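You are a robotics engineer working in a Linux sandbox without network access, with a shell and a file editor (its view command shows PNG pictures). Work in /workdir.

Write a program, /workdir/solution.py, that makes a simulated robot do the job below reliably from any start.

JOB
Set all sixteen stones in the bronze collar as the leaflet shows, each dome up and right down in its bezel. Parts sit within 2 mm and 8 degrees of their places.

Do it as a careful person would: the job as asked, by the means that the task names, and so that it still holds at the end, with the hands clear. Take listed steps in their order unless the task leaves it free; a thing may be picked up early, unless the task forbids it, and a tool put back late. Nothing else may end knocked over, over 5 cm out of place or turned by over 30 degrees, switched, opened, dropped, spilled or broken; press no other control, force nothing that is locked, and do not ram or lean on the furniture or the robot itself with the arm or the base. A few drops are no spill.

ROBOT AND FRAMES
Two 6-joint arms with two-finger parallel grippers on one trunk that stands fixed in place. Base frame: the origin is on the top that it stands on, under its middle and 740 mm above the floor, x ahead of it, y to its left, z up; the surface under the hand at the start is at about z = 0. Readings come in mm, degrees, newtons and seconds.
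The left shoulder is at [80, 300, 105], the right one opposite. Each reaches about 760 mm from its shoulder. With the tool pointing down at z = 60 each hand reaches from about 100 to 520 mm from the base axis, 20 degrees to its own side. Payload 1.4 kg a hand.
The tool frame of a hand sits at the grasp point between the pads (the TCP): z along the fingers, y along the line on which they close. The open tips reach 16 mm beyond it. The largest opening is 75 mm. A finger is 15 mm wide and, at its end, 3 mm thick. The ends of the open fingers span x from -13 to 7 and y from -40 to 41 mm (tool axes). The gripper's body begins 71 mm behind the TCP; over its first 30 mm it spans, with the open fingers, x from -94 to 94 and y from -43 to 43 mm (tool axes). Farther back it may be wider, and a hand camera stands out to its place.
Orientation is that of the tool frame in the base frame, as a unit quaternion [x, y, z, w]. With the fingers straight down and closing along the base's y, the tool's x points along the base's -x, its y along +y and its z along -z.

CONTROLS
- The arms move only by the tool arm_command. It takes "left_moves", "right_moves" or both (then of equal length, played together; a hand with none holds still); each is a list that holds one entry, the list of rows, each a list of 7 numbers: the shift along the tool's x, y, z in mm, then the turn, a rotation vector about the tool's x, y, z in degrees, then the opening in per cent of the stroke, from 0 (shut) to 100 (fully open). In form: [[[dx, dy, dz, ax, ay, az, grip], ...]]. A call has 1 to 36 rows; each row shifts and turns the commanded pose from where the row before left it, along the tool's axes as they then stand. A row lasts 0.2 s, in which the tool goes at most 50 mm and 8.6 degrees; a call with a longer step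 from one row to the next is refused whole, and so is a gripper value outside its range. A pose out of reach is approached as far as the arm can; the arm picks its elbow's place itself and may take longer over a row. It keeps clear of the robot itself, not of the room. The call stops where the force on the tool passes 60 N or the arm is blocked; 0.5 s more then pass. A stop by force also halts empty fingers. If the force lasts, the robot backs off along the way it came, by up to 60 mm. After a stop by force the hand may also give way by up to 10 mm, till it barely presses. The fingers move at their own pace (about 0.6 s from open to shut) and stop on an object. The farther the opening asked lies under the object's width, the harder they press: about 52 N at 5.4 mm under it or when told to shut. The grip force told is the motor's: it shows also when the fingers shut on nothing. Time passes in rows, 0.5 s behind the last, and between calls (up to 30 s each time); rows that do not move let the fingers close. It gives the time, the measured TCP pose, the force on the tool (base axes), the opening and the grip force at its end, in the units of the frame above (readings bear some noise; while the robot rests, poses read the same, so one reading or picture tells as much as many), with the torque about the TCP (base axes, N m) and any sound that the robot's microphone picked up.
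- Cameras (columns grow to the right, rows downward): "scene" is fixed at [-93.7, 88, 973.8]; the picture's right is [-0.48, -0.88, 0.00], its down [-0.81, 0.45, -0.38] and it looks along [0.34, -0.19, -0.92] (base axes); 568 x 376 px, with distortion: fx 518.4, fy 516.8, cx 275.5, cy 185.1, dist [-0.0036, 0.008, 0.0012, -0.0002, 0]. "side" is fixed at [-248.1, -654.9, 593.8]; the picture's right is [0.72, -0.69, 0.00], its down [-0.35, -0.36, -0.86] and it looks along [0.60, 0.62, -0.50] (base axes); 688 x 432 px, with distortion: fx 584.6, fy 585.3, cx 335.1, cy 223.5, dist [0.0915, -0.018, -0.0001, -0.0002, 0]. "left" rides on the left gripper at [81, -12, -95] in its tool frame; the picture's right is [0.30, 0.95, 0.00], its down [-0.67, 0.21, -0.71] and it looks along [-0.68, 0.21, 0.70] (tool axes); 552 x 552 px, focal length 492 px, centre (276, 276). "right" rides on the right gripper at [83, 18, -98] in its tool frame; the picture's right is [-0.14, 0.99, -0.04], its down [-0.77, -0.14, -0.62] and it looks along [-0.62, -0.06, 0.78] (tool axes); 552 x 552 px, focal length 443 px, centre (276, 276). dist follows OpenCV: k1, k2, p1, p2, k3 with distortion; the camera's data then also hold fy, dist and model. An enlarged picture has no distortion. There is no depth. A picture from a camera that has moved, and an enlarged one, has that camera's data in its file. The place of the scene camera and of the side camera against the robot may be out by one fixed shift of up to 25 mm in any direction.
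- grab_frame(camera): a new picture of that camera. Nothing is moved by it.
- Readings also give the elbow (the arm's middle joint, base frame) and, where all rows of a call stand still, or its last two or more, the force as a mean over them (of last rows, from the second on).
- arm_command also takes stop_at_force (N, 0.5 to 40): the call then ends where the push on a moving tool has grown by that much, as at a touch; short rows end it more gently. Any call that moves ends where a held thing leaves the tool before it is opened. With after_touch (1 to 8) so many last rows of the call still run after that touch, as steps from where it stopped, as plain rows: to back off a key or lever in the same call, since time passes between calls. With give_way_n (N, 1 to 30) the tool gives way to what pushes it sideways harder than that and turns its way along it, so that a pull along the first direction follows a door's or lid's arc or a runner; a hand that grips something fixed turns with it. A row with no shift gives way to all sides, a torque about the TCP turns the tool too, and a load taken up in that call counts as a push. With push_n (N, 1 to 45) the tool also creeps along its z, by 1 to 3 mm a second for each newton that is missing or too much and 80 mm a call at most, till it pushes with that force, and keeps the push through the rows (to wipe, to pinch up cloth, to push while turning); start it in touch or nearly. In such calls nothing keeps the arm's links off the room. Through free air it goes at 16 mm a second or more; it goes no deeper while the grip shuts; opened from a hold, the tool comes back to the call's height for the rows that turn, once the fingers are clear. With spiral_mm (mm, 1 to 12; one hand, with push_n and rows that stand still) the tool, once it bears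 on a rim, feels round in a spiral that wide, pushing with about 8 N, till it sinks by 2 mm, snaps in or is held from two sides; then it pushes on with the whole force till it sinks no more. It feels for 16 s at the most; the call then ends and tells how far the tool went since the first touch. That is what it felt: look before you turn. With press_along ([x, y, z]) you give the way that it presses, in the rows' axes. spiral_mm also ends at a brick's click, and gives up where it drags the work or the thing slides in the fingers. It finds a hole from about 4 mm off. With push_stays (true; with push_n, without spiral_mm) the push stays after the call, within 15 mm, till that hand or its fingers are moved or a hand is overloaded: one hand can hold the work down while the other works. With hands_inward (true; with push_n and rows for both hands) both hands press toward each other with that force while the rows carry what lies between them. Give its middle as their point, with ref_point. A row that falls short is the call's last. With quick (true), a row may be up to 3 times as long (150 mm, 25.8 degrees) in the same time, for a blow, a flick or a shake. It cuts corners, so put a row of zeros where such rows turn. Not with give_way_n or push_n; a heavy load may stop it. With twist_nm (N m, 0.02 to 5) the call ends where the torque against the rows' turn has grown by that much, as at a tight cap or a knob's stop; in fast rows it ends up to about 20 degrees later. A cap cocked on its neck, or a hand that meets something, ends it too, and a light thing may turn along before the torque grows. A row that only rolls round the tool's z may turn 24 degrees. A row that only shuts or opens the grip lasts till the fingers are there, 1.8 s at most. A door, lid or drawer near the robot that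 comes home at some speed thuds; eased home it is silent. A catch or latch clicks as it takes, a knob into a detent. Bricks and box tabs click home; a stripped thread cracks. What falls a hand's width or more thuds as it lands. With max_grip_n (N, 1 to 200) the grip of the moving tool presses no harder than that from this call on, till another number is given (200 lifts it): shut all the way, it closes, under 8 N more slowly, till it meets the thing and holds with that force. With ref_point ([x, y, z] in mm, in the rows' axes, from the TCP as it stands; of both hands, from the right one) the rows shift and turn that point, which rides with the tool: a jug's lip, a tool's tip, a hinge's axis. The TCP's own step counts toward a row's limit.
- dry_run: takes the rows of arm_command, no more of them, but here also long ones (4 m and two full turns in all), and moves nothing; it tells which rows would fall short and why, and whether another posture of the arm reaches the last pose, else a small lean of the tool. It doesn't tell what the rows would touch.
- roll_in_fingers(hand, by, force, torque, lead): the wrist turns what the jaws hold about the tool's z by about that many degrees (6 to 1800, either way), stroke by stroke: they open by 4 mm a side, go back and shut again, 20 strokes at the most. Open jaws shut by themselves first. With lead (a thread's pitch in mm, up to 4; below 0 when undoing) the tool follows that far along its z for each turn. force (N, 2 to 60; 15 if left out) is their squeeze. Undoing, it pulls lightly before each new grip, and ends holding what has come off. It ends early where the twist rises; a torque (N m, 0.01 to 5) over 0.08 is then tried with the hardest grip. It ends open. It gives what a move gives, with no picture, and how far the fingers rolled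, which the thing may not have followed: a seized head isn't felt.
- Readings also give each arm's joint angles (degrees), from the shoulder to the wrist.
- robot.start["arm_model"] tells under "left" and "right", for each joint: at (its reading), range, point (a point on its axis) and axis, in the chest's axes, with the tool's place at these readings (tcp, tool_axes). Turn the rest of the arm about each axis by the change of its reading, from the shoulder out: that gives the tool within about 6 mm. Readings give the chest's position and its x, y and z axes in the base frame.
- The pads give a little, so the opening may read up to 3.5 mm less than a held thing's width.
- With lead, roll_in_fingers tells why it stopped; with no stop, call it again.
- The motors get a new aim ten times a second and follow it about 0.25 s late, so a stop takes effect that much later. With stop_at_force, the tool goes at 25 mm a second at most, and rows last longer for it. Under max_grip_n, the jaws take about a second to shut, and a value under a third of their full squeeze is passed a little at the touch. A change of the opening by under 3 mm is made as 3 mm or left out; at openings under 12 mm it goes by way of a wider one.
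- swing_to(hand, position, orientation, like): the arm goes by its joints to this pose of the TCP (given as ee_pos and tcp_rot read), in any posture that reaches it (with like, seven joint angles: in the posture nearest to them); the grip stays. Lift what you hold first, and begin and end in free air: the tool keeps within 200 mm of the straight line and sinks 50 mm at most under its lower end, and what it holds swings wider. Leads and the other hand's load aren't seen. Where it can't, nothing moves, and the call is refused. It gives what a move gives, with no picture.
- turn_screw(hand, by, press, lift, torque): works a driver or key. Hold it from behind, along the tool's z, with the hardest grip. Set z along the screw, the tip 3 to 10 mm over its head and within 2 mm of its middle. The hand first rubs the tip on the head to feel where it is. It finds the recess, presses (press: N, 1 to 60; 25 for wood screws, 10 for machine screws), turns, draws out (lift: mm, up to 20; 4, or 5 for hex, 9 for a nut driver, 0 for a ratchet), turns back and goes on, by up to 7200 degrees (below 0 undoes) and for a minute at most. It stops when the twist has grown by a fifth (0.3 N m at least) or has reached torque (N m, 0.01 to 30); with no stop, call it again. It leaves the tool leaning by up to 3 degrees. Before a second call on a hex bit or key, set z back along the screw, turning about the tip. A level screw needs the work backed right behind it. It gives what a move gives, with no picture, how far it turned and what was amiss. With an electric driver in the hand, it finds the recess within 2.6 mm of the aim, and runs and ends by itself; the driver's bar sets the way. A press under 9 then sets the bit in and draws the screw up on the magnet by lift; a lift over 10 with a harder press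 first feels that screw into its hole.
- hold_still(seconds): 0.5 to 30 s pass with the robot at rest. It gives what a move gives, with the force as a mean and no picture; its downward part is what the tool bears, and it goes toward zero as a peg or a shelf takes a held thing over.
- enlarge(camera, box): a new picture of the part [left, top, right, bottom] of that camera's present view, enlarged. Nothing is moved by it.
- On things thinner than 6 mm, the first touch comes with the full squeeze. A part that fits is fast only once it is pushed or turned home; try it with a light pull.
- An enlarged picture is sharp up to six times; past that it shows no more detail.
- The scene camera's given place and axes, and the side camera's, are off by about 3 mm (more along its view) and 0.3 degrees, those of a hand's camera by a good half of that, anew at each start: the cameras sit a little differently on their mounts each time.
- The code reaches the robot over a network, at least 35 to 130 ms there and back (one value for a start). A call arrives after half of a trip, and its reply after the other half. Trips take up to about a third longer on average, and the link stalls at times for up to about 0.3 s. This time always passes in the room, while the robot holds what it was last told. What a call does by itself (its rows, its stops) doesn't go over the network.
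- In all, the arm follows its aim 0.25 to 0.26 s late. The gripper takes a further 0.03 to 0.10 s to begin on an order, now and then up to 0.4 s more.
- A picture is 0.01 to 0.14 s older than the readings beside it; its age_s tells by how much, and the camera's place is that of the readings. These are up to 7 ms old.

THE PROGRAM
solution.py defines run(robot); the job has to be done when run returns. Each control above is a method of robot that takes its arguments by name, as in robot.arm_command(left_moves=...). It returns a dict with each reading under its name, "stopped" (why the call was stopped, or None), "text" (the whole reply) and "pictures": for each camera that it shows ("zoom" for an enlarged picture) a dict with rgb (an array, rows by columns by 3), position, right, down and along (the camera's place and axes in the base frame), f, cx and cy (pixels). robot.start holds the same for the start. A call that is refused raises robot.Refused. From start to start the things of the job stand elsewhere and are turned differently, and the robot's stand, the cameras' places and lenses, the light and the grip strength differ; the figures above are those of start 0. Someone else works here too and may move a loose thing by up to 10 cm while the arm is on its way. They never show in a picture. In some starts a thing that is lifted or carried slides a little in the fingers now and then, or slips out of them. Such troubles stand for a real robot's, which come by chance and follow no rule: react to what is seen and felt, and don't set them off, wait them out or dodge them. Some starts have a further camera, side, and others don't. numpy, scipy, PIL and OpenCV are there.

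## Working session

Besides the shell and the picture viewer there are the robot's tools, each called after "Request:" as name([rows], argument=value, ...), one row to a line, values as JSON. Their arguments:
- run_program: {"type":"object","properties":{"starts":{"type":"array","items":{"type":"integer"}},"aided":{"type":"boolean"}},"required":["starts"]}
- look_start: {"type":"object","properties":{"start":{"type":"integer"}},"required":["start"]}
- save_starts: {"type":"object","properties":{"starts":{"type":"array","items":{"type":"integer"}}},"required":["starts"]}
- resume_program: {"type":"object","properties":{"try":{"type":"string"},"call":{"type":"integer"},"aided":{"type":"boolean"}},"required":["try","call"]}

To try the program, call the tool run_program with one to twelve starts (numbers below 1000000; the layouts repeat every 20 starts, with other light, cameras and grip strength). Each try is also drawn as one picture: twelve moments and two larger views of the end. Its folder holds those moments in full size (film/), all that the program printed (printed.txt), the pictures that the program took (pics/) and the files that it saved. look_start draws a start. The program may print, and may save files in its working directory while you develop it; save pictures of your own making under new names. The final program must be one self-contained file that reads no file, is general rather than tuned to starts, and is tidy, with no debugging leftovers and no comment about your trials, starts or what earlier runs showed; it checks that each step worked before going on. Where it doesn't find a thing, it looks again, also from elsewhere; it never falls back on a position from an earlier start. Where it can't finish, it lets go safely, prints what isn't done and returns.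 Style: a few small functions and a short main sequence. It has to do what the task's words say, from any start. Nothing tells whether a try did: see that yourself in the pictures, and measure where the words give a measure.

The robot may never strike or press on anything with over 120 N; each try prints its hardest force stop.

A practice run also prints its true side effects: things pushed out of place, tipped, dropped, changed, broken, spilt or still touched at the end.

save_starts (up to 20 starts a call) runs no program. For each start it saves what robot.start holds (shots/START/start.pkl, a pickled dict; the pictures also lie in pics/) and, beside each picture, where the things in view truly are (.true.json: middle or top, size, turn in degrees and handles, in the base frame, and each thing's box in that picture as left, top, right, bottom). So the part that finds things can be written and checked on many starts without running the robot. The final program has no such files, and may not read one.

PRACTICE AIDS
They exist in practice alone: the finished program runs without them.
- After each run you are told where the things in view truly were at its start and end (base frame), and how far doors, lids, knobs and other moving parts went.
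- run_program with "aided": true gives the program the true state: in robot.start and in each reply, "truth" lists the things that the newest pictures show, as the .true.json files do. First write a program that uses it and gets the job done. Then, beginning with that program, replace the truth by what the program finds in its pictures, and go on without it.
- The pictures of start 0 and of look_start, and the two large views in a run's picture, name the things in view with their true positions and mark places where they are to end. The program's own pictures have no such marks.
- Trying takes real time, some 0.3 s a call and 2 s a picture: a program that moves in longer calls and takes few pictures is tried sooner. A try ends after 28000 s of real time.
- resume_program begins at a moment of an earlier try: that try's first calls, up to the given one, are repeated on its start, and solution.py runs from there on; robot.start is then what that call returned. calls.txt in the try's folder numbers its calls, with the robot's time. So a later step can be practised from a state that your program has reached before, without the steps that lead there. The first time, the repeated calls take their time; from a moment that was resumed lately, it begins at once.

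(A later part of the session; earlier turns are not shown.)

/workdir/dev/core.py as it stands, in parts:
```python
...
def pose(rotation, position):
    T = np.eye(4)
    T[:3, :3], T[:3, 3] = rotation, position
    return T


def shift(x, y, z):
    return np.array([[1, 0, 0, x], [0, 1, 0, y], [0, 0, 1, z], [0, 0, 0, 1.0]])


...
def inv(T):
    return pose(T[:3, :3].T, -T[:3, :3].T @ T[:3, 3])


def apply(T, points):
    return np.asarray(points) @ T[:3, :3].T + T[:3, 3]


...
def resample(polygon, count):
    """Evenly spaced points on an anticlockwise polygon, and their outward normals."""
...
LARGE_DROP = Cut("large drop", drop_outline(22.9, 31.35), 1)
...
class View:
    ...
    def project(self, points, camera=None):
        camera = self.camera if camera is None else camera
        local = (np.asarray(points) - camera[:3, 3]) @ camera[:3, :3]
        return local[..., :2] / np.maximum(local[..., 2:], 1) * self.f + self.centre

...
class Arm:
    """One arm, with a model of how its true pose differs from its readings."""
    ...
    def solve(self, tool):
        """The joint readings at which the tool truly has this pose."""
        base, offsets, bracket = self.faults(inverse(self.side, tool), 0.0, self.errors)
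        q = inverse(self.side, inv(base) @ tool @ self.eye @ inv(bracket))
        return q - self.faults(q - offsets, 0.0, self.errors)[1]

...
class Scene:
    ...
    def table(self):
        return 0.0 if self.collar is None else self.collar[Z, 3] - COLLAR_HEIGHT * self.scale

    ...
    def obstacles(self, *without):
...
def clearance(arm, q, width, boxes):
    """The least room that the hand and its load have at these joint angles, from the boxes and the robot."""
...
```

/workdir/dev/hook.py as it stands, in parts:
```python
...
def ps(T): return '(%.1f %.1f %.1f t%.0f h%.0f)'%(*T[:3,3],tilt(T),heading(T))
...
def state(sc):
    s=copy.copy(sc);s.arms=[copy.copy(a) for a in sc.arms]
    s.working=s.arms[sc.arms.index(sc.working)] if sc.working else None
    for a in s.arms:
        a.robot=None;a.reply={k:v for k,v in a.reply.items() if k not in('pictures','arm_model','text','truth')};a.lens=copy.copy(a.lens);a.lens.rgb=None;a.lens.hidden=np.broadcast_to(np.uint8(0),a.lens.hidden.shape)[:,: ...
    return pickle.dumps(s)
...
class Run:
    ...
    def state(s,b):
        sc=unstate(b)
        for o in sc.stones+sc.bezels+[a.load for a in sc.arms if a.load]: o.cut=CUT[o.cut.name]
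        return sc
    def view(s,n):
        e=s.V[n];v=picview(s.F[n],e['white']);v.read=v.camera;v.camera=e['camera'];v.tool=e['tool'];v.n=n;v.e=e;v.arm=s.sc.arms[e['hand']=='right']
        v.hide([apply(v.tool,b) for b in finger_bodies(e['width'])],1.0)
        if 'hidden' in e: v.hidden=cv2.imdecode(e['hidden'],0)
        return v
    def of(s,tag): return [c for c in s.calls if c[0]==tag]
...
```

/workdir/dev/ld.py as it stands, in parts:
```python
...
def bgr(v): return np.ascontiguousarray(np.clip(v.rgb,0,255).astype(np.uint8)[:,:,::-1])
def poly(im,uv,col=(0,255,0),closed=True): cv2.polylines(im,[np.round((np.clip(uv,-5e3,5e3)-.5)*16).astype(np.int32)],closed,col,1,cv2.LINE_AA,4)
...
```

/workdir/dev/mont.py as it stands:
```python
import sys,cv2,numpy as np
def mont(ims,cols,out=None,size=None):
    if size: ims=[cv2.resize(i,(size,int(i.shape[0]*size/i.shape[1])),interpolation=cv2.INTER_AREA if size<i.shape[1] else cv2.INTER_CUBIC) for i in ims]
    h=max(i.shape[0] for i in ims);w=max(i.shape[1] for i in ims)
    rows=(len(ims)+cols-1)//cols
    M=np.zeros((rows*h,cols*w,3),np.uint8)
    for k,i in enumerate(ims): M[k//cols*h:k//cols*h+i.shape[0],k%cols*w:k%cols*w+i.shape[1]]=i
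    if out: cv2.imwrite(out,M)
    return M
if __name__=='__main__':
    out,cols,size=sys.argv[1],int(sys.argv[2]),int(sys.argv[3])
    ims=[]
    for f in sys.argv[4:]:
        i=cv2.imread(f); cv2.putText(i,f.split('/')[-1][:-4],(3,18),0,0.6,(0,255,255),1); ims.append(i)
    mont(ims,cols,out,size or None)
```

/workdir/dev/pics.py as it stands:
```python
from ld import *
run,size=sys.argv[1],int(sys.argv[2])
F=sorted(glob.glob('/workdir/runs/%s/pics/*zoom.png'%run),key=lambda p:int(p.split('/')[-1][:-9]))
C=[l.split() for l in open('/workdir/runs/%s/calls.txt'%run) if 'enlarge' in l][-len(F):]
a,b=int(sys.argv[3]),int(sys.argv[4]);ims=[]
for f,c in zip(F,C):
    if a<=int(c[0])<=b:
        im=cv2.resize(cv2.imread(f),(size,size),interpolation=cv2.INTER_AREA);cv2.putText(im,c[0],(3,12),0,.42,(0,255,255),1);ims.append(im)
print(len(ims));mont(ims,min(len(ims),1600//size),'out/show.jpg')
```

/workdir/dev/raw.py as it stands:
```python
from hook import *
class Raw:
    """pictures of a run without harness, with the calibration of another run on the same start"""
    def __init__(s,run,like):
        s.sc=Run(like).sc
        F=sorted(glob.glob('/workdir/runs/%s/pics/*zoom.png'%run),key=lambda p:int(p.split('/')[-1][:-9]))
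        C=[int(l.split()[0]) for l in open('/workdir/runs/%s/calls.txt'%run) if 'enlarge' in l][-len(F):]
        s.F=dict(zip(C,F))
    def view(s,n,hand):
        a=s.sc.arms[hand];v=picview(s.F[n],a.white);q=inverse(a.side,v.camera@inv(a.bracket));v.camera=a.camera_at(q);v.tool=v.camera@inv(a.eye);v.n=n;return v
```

```bash
cd /workdir && awk '$1>=778 && $1<=792' runs/033_start203/log.txt | cut -c1-220 | tr -s ' '; awk '$1>=810 && $1<=821' runs/033_start203/log.txt | cut -c1-220 | tr -s ' '; ls runs/033_start203 | head; python dev/pics.py 033_start203 320 784 852
```

```text
 778 1092 87 seated malac-cabo 0.66 fl 0.24 seen 0.66 [ 0.1 0.2 0.2 -0.1 0.1 -0. ]
 778 1092 87 == advance 7 lapis-larg
 778 1092 87 pick left lapis-larg (351.3 304.2 3.9 t1 h77) slant 0 w 36 cost 36/31
 785 1103 87 spot lying 0.82 seen 1.00 [ 0.6 0.1 33.8] d [ 0.9 -1.4 0.1] [-0. -0. 0.]
 791 1109 87 !! TROUBLE pick the fingers did not get round the stone
 791 1109 87 PRINT lapis large drop: the fingers did not get round the stone
 791 1109 87 recover
 810 1136 91 inspect lapis OK 3 larg (351.8 304.3 3.6 t1 h77) h9.1 d2 0.78 lead 0.47
 810 1136 92 pick left lapis-larg (351.8 304.3 3.6 t1 h77) slant 0 w 36 cost 38/31
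 815 1146 92 spot lying 0.95 seen 1.00 [ 2.4 -2.6 33. ] d [ 0.2 0.4 -0.3] [-0. -0. 0.]
 820 1152 92 !! TROUBLE pick the fingers did not get round the stone
 820 1152 92 PRINT lapis large drop: the fingers did not get round the stone
 820 1152 92 recover
calls.txt
film
film.png
final0.jpg
inspect0.jpg
log.pkl
log.txt
pics
printed.txt
solution.py
12
```

View /workdir/out/show.jpg

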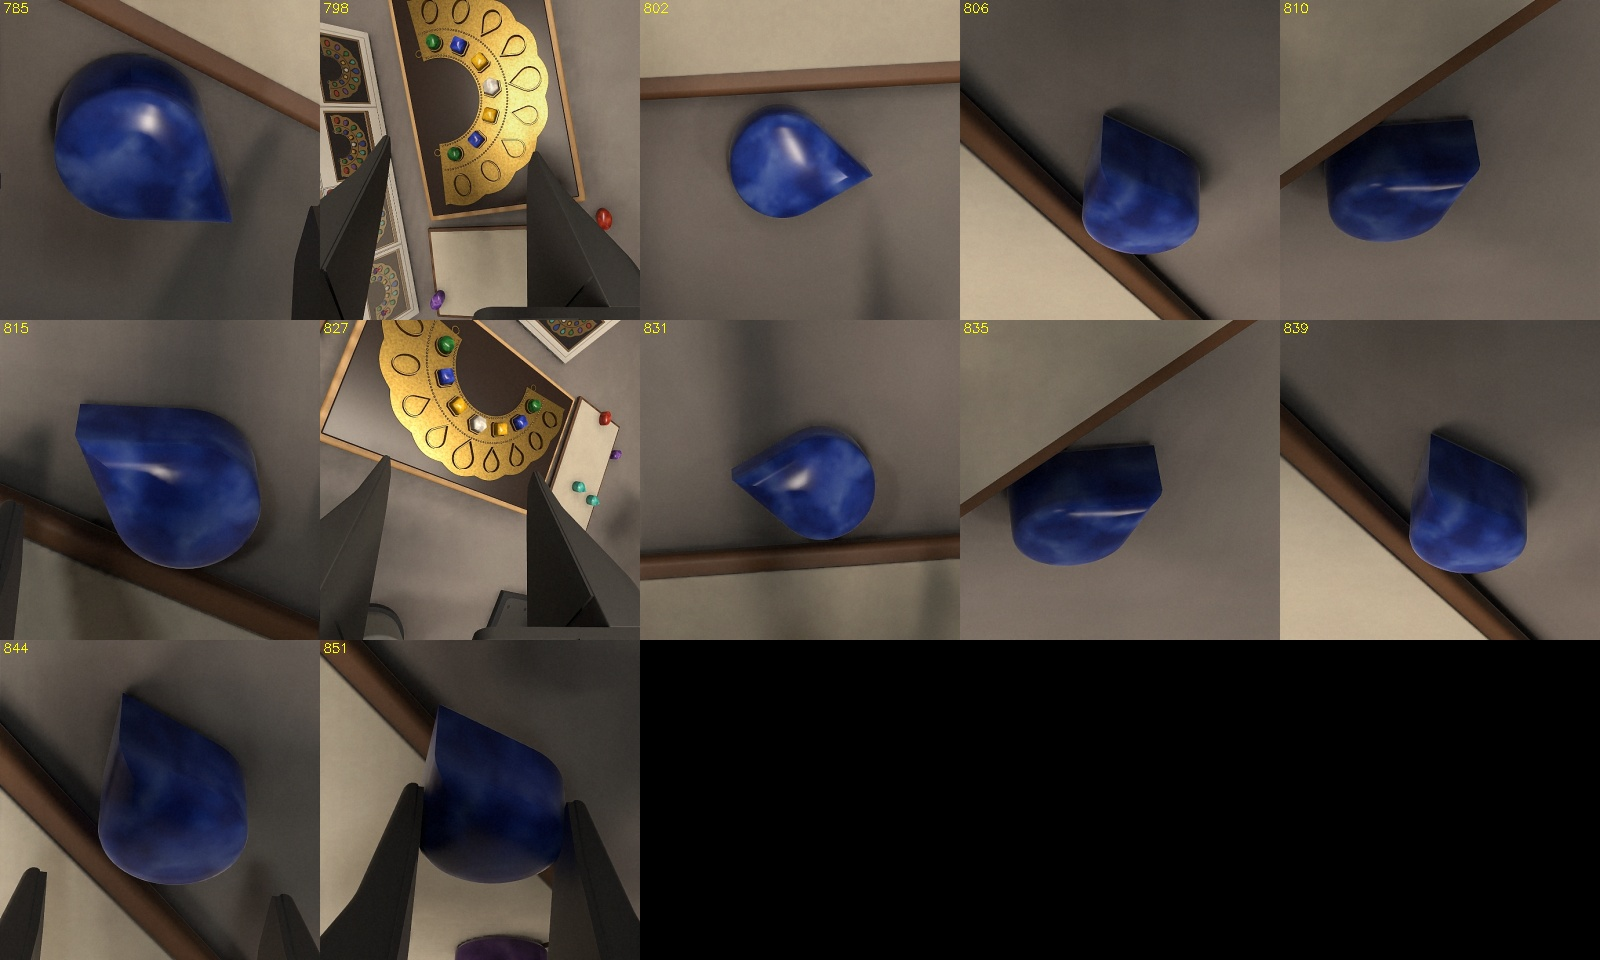

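```bash
cd /workdir && sed -n 1,200p dev/sol_hook.py | cut -c1-200 | head -40; ls dev/*.py | tr '\n' ' '; cat dev/t64.py; cat dev/ld.py
```

```text
import sys
sys.path.insert(0,'/workdir/dev')
import hook
def run(robot): hook.main(robot)
dev/base.py dev/collar.py dev/core.py dev/cre.py dev/ed.py dev/exp_ctrl.py dev/final.py dev/hook.py dev/ld.py dev/mont.py dev/pics.py dev/raw.py dev/reg.py dev/show.py dev/sol_fault.py dev/sol_hook.py dev/t1.py dev/t10.py dev/t11.py dev/t12.py dev/t13.py dev/t14.py dev/t15.py dev/t16.py dev/t17.py dev/t18.py dev/t19.py dev/t2.py dev/t20.py dev/t21.py dev/t22.py dev/t23.py dev/t24.py dev/t25.py dev/t26.py dev/t27.py dev/t28.py dev/t29.py dev/t3.py dev/t30.py dev/t4.py dev/t40.py dev/t41.py dev/t42.py dev/t43.py dev/t44.py dev/t45.py dev/t46.py dev/t47.py dev/t48.py dev/t49.py dev/t5.py dev/t50.py dev/t51.py dev/t52.py dev/t53.py dev/t54.py dev/t55.py dev/t56.py dev/t57.py dev/t58.py dev/t59.py dev/t6.py dev/t60.py dev/t61.py dev/t62.py dev/t63.py dev/t64.py dev/t65.py dev/t66.py dev/t67.py dev/t68.py dev/t69.py dev/t7.py dev/t70.py dev/t71.py dev/t72.py dev/t8.py dev/t9.py from raw import *
import sys
for f in sorted(glob.glob('/workdir/runs/%s_*/log.pkl'%sys.argv[1])):
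    try: d=load(f);S=[(c[1],c[2]) for c in d['calls'] if c[2]]+[(9999,d['scene'])];L=[]
    except Exception as e: continue
    for n,b in S:
        for a in pickle.loads(b).arms:
            for k,v in a.reply.items():
                if not k.startswith(('left_','right_','chest','clock','stopped')) and 'joints allow' not in k and (k,v) not in [x[1:] for x in L]: L.append((n,k,v))
    if L: print(f.split('/')[-2],L)
import sys;sys.path.insert(0,'/workdir/dev')
from core import *
from mont import mont
import pickle,glob,time
np.set_printoptions(precision=2, suppress=True, linewidth=200)
def load(f): return pickle.load(open(f,'rb'))
def mkview(e,white=np.ones(3)):
    v=View(dict(rgb=cv2.imdecode(e['png'],1),f=e['f'],cx=e['c'][0],cy=e['c'][1]),e['camera'],white)
    v.tool=e['tool'];v.hide([apply(v.tool,b) for b in finger_bodies(e['width'])],1.0);return v
def bgr(v): return np.ascontiguousarray(np.clip(v.rgb,0,255).astype(np.uint8)[:,:,::-1])
def poly(im,uv,col=(0,255,0),closed=True): cv2.polylines(im,[np.round((np.clip(uv,-5e3,5e3)-.5)*16).astype(np.int32)],closed,col,1,cv2.LINE_AA,4)
FILES=sorted(glob.glob('/workdir/runs/00[78]*/log.pkl'))
CUTS=[LARGE_DROP,HEXAGON,SQUARE,ROUND,OVAL,DROP]
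def cutof(n): return LARGE_DROP if 'large' in n else next(c for c in CUTS if n.endswith(c.name))
def kindof(n): return n.replace('large ','').split()[0]
def whites(d):
    W={}
    for e in d['log']:
        if e['tag']=='leaflet' and e['hand'] not in W:
            v=mkview(e);p=cv2.blur(v.rgb,(3,3)).reshape(-1,3);p=p[p.max(1)<250];m=p.min(1)
            w=np.median(p[m>np.percentile(m,93)],0);W[e['hand']]=w/w.mean()
    return W
def stones_of(d):
    W=whites(d);G={}
    for e in d['log']:
        if e['tag']=='stone': G.setdefault(tuple(e['truth']['centre']),[]).append(e)
    for es in G.values():
        yield es[0]['truth'],es[0]['p'],[mkview(e,W[e['hand']]) for e in es]
def draw(v,body,T,size=200,r=20,txt=None):
    im=bgr(v);poly(im,hull(v.project(apply(T,body))),(255,0,255));poly(im,v.project(apply(T,[(0,0,0),(0,0,14)])),(0,255,255))
    c=v.project(T[:3,3]);k=size/(2*r*v.px_per_mm(T[:3,3]))
    im=cv2.warpAffine(cv2.GaussianBlur(im,(0,0),max(.01,.4/k)),np.array([[k,0,size/2-k*c[0]],[0,k,size/2-k*c[1]]]),(size,size))
    if txt: cv2.putText(im,txt,(2,12),0,.42,(0,255,255),1)
    return im
import json
def picview(p,white=np.ones(3)):
    j=json.load(open(p[:-4]+'.json'));j['rgb']=cv2.imread(p)[:,:,::-1];return View(j,camera_pose(j),white)
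```

```bash
cd /workdir && cat dev/raw.py | head -30; cat dev/hook.py | cut -c1-230
```

```text
from hook import *
class Raw:
    """pictures of a run without harness, with the calibration of another run on the same start"""
    def __init__(s,run,like):
        s.sc=Run(like).sc
        F=sorted(glob.glob('/workdir/runs/%s/pics/*zoom.png'%run),key=lambda p:int(p.split('/')[-1][:-9]))
        C=[int(l.split()[0]) for l in open('/workdir/runs/%s/calls.txt'%run) if 'enlarge' in l][-len(F):]
        s.F=dict(zip(C,F))
    def view(s,n,hand):
        a=s.sc.arms[hand];v=picview(s.F[n],a.white);q=inverse(a.side,v.camera@inv(a.bracket));v.camera=a.camera_at(q);v.tool=v.camera@inv(a.eye);v.n=n;return v
"""logging harness"""
from ld import *
import core,os,traceback,resource,copy
CAP=3200;FAULT=[0,0];RNG=np.random.default_rng()
class Cap(BaseException): pass
class Proxy:
    def __init__(s,r,n=0): s.r=r;s.n=n;s.start=r.start;s.Refused=r.Refused;s.clock=r.start.get('clock',0);s.truth=r.start.get('truth')
    def __getattr__(s,k):
        f=getattr(s.r,k)
        def g(**kw):
            if s.n>CAP: raise Cap()
            a=G.get('sc') and G['sc'].working;key=a and a.hand+'_moves'
            if k=='arm_command' and a and a.load and len(kw[key][0])>8:
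                if RNG.random()<FAULT[1]:
                    v=RNG.uniform(-1,1,3)*(3,3,10);P('!! INJECT slide',v);p=shift(*a.load.pose[:3,3]);a.load.pose=p@shift(v[0],0,v[1])@turn(Y,v[2])@inv(p)@a.load.pose
                elif RNG.random()<FAULT[0]:
                    rows=kw[key][0];f(**{key:[rows[:RNG.integers(len(rows)//2,len(rows)+1)]]});f(**{key:[[[0]*6+[60]]]});x=f(**{key:[[[0]*7]*2]});s.n+=3
                    P('!! INJECT drop',nm(a.load),x[a.hand+'_ee_pos']);x['stopped']='the held thing left the tool';return x
            s.n+=1;x=f(**kw);s.clock=x.get('clock',s.clock)
            if x.get('truth') and k!='arm_command': s.truth=x['truth']
            t=x.get('text','')
            if G.get('verbose') and k in('arm_command','dry_run'): P('TEXT',k,repr(t[:420]))
            if k=='arm_command':
                if x['stopped']: P('!! STOP',x['stopped'])
                if 'out of reach' in t: P('!! REACH',t[t.index('out of reach')+45:].split('\n')[0])
                for l in t.split('\n'):
                    if 'leant' in l or 'sound' in l.lower() or 'thud' in l.lower(): P('!! SOUND',l[:150])
                for h in('left','right'):
                    if h+'_moves' in kw and np.linalg.norm(x[h+'_contact_force'])>22: P('!! FORCE',h,x[h+'_contact_force'])
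            return x
        return g
G=dict(depth=0,views=[],ims={},calls=[])
def P(*a): print('%4d %4d %4d'%(G['px'].n,G['px'].clock,time.process_time()),' '*G['depth'],*a,file=G['out'])
def ps(T): return '(%.1f %.1f %.1f t%.0f h%.0f)'%(*T[:3,3],tilt(T),heading(T))
def nm(o): return o.kind[:5]+'-'+o.cut.name[:4]
def img(k,im): G['ims'].setdefault(k,[]).append(cv2.imencode('.jpg',im,[1,92])[1])
def wrap(name,pre=None,post=None):
    f=getattr(core,name)
    def g(*a,**k):
        if pre: pre(*a,**k)
        G['depth']+=bool(pre)
        try: r=f(*a,**k)
        except Trouble as e:
            if not hasattr(e,'said'): P('!! TROUBLE',name,e);e.said=1
            raise
        except Exception:
            if name not in('advance','check_collar'): raise
            P('!! CRASH',traceback.format_exc());G['crashes']=G.get('crashes',0)+1
            if G['crashes']>6: raise
            raise Trouble('CRASH')
        finally: G['depth']-=bool(pre)
        if post: post(r,*a,**k)
        return r
    g.__name__=name;setattr(core,name,g)
def state(sc):
    s=copy.copy(sc);s.arms=[copy.copy(a) for a in sc.arms]
    s.working=s.arms[sc.arms.index(sc.working)] if sc.working else None
    for a in s.arms:
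        a.robot=None;a.reply={k:v for k,v in a.reply.items() if k not in('pictures','arm_model','text','truth')};a.lens=copy.copy(a.lens);a.lens.rgb=None;a.lens.hidden=np.broadcast_to(np.uint8(0),a.lens.hidden.shape)[:,:0];a.shape
    return pickle.dumps(s)
def unstate(b,px=None):
    s=pickle.loads(b)
    for a in s.arms: a.robot=px;a.lens.hidden=np.zeros(a.shape,np.uint8)
    return s
def install():
    look=Arm.look
    def lk(arm,*a):
        v=look(arm,*a);v.n=G['px'].n+1
        G['views'].append(dict(n=v.n,hand=arm.hand,camera=v.camera,tool=v.tool,white=arm.white,width=arm.read('width'),truth=G['px'].truth));return v
    Arm.look=lk
    fol=Arm.follow
    def fl(arm,way):
        try: fol(arm,way)
        finally:
            m=twist(inv(forward(arm.side,way[-1]))@arm.reading())
            if np.linalg.norm(m[:3])>9 or np.linalg.norm(m[3:])>2.5 or G.get('verbose'): P('!! MISS',m.round(1),way[-1].round(0),len(way),'lo',np.min(way,0).round(0),'hi',np.max(way,0).round(0),arm.read('contact_force'))
    Arm.follow=fl
    def cp(tag,sc,*x): G['calls'].append((tag,G['px'].n,state(sc),x))
    wrap('calibrate',lambda sc:G.update(sc=sc),lambda r,sc:P('cal',round(sc.scale,3),ps(sc.collar),[(a.bracket-a.eye)[:3,3] for a in sc.arms],G['mis']))
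    wrap('fit_calibration',None,lambda r,a,s,*x:G.update(mis=(len(s),round(float(r[2]),2))))
    wrap('read_leaflet',lambda sc:cp('leaf',sc),lambda r,sc:P('leaflet',[b.kind[:3] for b in sc.bezels[::2]],[a.white for a in sc.arms]))
    wrap('take_stock',lambda sc:cp('stock',sc),lambda r,sc:P('stock',len(sc.stones),'trays',len(sc.trays),'missing',[k for k in(*KINDS,HOWLITE) if sc.misses(k)]))
    wrap('find_again',lambda sc,k:P('find_again',k,sc.last_handled))
    def sg(r,sc,arm,kind,p,*a): G['last']=r;G.setdefault('S',[]).append(r);del G['S'][:-6];G['views'][-1].update(kind=kind,p=p,hidden=cv2.imencode('.png',r.view.hidden)[1])
    wrap('sight',None,sg)
    wrap('identify',None,lambda r,*a:G.update(fits={r[0]:r[1]},lead=r[2]))
    def i0(sc,k,p): G.update(S=[],fits={},ns=len(sc.stones))
    def i1(r,sc,k,p):
        ok=len(sc.stones)>G['ns'];F=G['fits']
        G['calls'].append(('inspect',G['px'].n,None,(k,p,[s.view.n for s in G['S']],{c.name:(f.score,f.pose) for c,f in F.items()},ok)))
        if not F: P('inspect',k,p,'no fit',len(G['S']));return
        c=max(F,key=lambda c:F[c].score);f=F[c]
        P('inspect',k[:5],'OK' if ok else 'no',len(G['S']),c.name[:4],ps(f.pose),'h%.1f'%(f.pose[2,3]-sc.table()),'d%.0f'%math.dist(p,f.pose[:3,3]),'%.2f lead %.2f'%(f.score,G['lead']))
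        for s in (G['S']*3)[:3]: img('inspect',draw(s.view,sc.body(c),f.pose,130,22,'%d %.2f%s'%(s.view.n,f.score,'' if ok else ' NO')))
    wrap('inspect',i0,i1)
    def a0(sc,b): cp('advance',sc,sc.bezels.index(b));P('== advance',sc.bezels.index(b),nm(b))
    wrap('advance',a0)
    wrap('pick',lambda sc,m:P('pick',m.arm.hand,nm(m.stone),ps(m.stone.pose),'slant %.0f w %.0f cost %.0f/%.0f'%(m.hold.slant,m.hold.width,m.cost,m.hold.cost)),lambda r,sc,m:P(' width',m.arm.read('width')))
    def ss(f,sc,arm,st,ex,*a):
        v=G['last'].view;e=st.pose if arm.load else inv(v.tool)@ex
        P('spot','held' if arm.load else 'lying','%.2f seen %.2f'%(f.score,f.seen),f.pose[:3,3].round(1),'d',(f.pose-e)[:3,3].round(1),twist(f.pose@inv(e))[3:].round(0))
        G['calls'].append(('spot',v.n,None,(st.kind,st.cut.name,e,f.pose,f.score,bool(arm.load))))
        img('spot',draw(v,sc.body(st.cut),v.tool@f.pose,160,20,'%d %.2f'%(v.n,f.score)))
    wrap('spot_stone',None,ss)
    wrap('put_down',lambda sc,arm,b=None:(cp('put',sc,sc.bezels.index(b) if b else None),P('put_down')),lambda r,sc,*a:P(' at',sc.last_handled))
    wrap('set_stone',lambda sc,arm,b:P('set'))
    wrap('let_go',lambda arm,*a:P('let_go',ps(arm.tool()@arm.load.pose) if arm.load else '','off',(arm.tool()-G['goal'])[:3,3] if a else '',arm.read('contact_force')))
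    wrap('seating_pose',None,lambda r,sc,arm,c,seat:(G.update(goal=r),P('tool-goal',(arm.tool()-r)[:3,3],twist(inv(r)@arm.tool())[3:].round(1))))
    def tc(r,v,c,s,*a):
        if len(a)>1:
            p=v.tool[:3,3];P('collar',r[1],round(r[2],2),apply(r[0]@inv(c),p)-p,twist(inv(c)@r[0])[3:]);G['views'][-1].update(hidden=cv2.imencode('.png',v.hidden)[1]);G['calls'].append(('track',v.n,None,(c,s,r)))
    wrap('track_collar',None,tc)
    wrap('relocate_collar',lambda sc:G.update(c0=sc.collar),lambda r,sc:P('collar stays') if sc.collar is G['c0'] else P('!! relocated',ps(G['c0']),ps(sc.collar)))
    wrap('scrutinise',None,lambda r,*a,**k:G.update(R=G.get('R',[])[-7:]+[r]))
    def se(r,sc,arm,b,c):
        f,*R=G['R'][-7 if b.cut is SQUARE else -2:];v=G['last'].view;P('seated' if r else '!! NOT SEATED' if f.seen>.3 else 'unseen',nm(b),'%.2f fl %.2f seen %.2f'%(f.score,max(x.score for x in R),f.seen),twist(inv(c@b.seat)@f.pos
        G['calls'].append(('seated',v.n,None,(b.kind,b.cut.name,c@b.seat,f.score,r)))
        img('final' if G.get('fin') else 'spot',draw(v,sc.body(b.cut),f.pose,160,20,'%d S%d %.2f'%(v.n,r,f.score)))
    wrap('looks_seated',None,se)
    wrap('examine_bezel',lambda sc,b:P('examine_bezel',nm(b)),lambda r,sc,b:P('filled' if b.filled else '!! UNSET'))
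    wrap('check_collar',lambda sc:(cp('check',sc),P('== check'),G.update(fin=1)),lambda r,sc:G.update(fin=0))
    wrap('recover',lambda sc:P('recover'))
def main(robot,resume=None,body=None):
    G['out']=open('log.txt','w',buffering=1);G['px']=px=Proxy(robot)
    if resume:
        tag,n,b,x=next(c for c in load('/workdir/runs/%s/log.pkl'%resume[0])['calls'] if c[1]==resume[1] and c[2]);px.n=n
        sc=G['sc']=unstate(b,px);cuts={c.name:c for c in CUTS}
        for o in sc.stones+sc.bezels+[a.load for a in sc.arms if a.load]: o.cut=cuts[o.cut.name]
        Scene.__init__=lambda s,r:s.__dict__.update(sc.__dict__)
        G['mis']=0
        for k in ['make_room','calibrate','read_leaflet','take_stock'][:{'leaf':2,'stock':3}.get(tag,4)]: setattr(core,k,lambda sc:None)
    install();core.print=lambda t:P('PRINT',t) if ':' in t and not t.startswith('Not') else print(t)
    try: (body or core.run)(px)
    except Cap: P('!! CAP');print('CAP')
    except Exception: P('!! CRASH',traceback.format_exc());print('CRASH')
    if G.get('sc') and G['sc'].collar is not None: P('end filled',sum(b.filled for b in G['sc'].bezels))
    P('end mem',resource.getrusage(0).ru_maxrss//1024)
    pickle.dump(dict(views={v['n']:v for v in G['views']},calls=G['calls'],scene=state(G['sc']),truth0=robot.start.get('truth')),open('log.pkl','wb'))
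    for k,ims in G['ims'].items():
        per={'inspect':72}.get(k,50)
        for i in range(0,len(ims),per): mont([cv2.imdecode(x,1) for x in ims[i:i+per]],12 if k=='inspect' else 10,'%s%d.jpg'%(k,i//per))
class Run:
    def __init__(s,name):
        s.dir='/workdir/runs/'+name;s.d=load(s.dir+'/log.pkl');s.V=s.d['views'];s.calls=s.d['calls'];s.sc=s.state(s.d['scene'])
        s.F=dict(zip(sorted(s.V),sorted(glob.glob(s.dir+'/pics/*zoom.png'),key=lambda p:int(p.split('/')[-1][:-9]))[-len(s.V):]))
    def state(s,b):
        sc=unstate(b)
        for o in sc.stones+sc.bezels+[a.load for a in sc.arms if a.load]: o.cut=CUT[o.cut.name]
        return sc
    def view(s,n):
        e=s.V[n];v=picview(s.F[n],e['white']);v.read=v.camera;v.camera=e['camera'];v.tool=e['tool'];v.n=n;v.e=e;v.arm=s.sc.arms[e['hand']=='right']
        v.hide([apply(v.tool,b) for b in finger_bodies(e['width'])],1.0)
        if 'hidden' in e: v.hidden=cv2.imdecode(e['hidden'],0)
        return v
    def of(s,tag): return [c for c in s.calls if c[0]==tag]
CUT={c.name:c for c in CUTS}
```

```bash
cd /workdir && cat > dev/t73.py <<'EOF'
from hook import *
R=Run('033_start203');ims=[]
c=[c for c in R.of('advance') if c[1]==778][0];sc=R.state(c[2])
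Arm.can_work_at=lambda *a:True
st=[s for s in sc.stones if s.cut is LARGE_DROP][0]
print('table',sc.table(),'scale',sc.scale,[(inv(f)[:3,3],h) for f,h in sc.trays])
for n,vs in ((785,(785,802,806)),(815,(815,831,839))):
    sp=[c for c in R.of('spot') if c[1]==n][0][3];v0=R.view(n)
    lying=v0.tool@sp[3]
    tool=pose(v0.tool[:3,:3],apply(lying,(0,LARGE_DROP.waist*sc.scale,0)))@shift(-1,0,4.5-16)
    print('lying',ps(lying),'tool',ps(tool),'clear',clearance(v0.arm,v0.arm.solve(tool),45,sc.obstacles(st)))
    for k in vs:
        v=R.view(k);im=bgr(v)
        for f,h in sc.trays:
            P4=apply(inv(f),[(a*h[0],b*h[1],h[2]) for a,b in((1,1),(1,-1),(-1,-1),(-1,1))])
            pts=resample(P4,400)[0];pts=pts[np.linalg.norm(pts-lying[:3,3],axis=1)<70]
            if len(pts): poly(im,v.project(pts),(0,255,0),False)
        for s in (1,-1):
            poly(im,v.project(apply(tool,[(-5,s*22.5,16),(7,s*22.5,16),(7,s*25.2,16),(-5,s*25.2,16)])),(0,0,255))
        ims.append(cv2.resize(im,(400,400)))
mont(ims,3,'out/show.jpg')
EOF
cd dev && python t73.py; cd ..; ls -la out/show.jpg dev/out 2>/dev/null
```

```text
table -5.493823536053711 scale 1.0557772502543865 [(array([ 334.  , -274.  ,   -6.99]), array([114. ,  66. ,   9.5])), (array([322.  , 222.  ,  -6.99]), array([113. ,  66. ,   9.5]))]
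-rw-r--r-- 1 agent agent 287744 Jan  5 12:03 out/show.jpgTraceback (most recent call last):
  File "/workdir/dev/t73.py", line 8, in <module>
    sp=[c for c in R.of('spot') if c[1]==n][0][3];v0=R.view(n)
       ~~~~~~~~~~~~~~~~~~~~~~~~~~~~~~~~~~~~^^^
IndexError: list index out of range
```

```bash
cd /workdir && sed -i 's/((785,(785,802,806)),(815,(815,831,839)))/((786,(786,803,807)),(816,(816,832,840)))/' dev/t73.py && python dev/t73.py
```

```text
table -5.493823536053711 scale 1.0557772502543865 [(array([ 334.  , -274.  ,   -6.99]), array([114. ,  66. ,   9.5])), (array([322.  , 222.  ,  -6.99]), array([113. ,  66. ,   9.5]))]
lying (352.9 303.8 3.9 t1 h77) tool (357.0 303.7 15.4 t179 h-73) clear 2.1453391073131627
lying (352.1 304.6 3.9 t1 h77) tool (356.8 302.4 15.4 t179 h107) clear 1.3003383833444555
```

View /workdir/out/show.jpg

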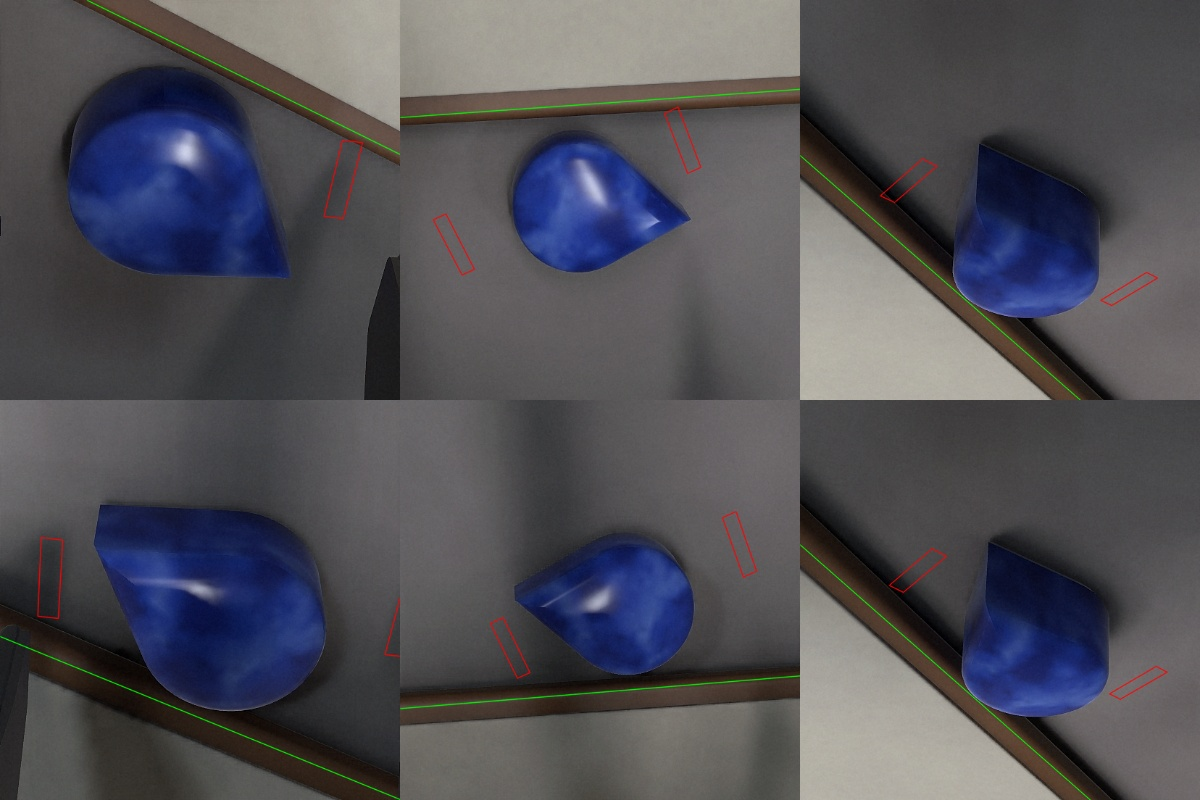

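```bash
cd /workdir && python - <<'EOF'
L=[l.split() for l in open('runs/034_start301/calls.txt')]
s=''.join({'arm_command':'a','enlarge':'E','hold_still':'h','dry_run':'d'}.get(l[3],'?') if len(l)>3 else '?' for l in L)
for i in range(500,1200,100): print(i,s[i:i+100])
EOF
```

```text
500 ahEdahEdahEdahEdahEdahEdahEdahEdahEdahEdahEdahEdadahEdahEdahEdahEdahEdahEdahEdadahEdahEdahEdahEadahE
600 aaaaaahEdahEEaahEEaaaaaaaahEEddddddadahEaaaaaaahEdaahEEaahEEaaaaaaaahEEddddadaadahEaaaaahEdahEEaaahE
700 EaaaaaaaaaahEEaaaaaaaaahEEadadahEaaaaahEdahEEaaahEEaaaaaaaaaahEEadadaahEaaaaaahEdaahEEaaahEEaaaaaaaa
800 ahEEddddddddddddadahEaaaaaaahEdddahEEaahEEaaaaaaaaahEEadahEaaaaaahEdahEEaahEEaaaaaaaaahEEadahEaaaaaa
900 ahEdaaaaaaadaahEdahEdahEadadaahEaaaaaahEdaahEEEaahEEaaaaaaahEEaaaaaaaahEEaaaaaaaaaahEEaaaaaaaaaahEEa
1000 aaaaaaaahEEaaaaaaaadahEdaaaaaaadaahEdahEdahEadahEaaaaahEdahEEaahEEaaaaaaaahEEadadahEaaaaaaahEdahEEaa
1100 hEEaaaaaaaaaahEEddddadahEaaaaaahEdddaaaaaaadaahEdahEdahEadadaahEaaaaaaaahEdaahEEaaahEEaaaaaaaahEEdda
```

```bash
cd /workdir && python dev/pics.py 034_start301 228 890 1080
```

```text
34
```

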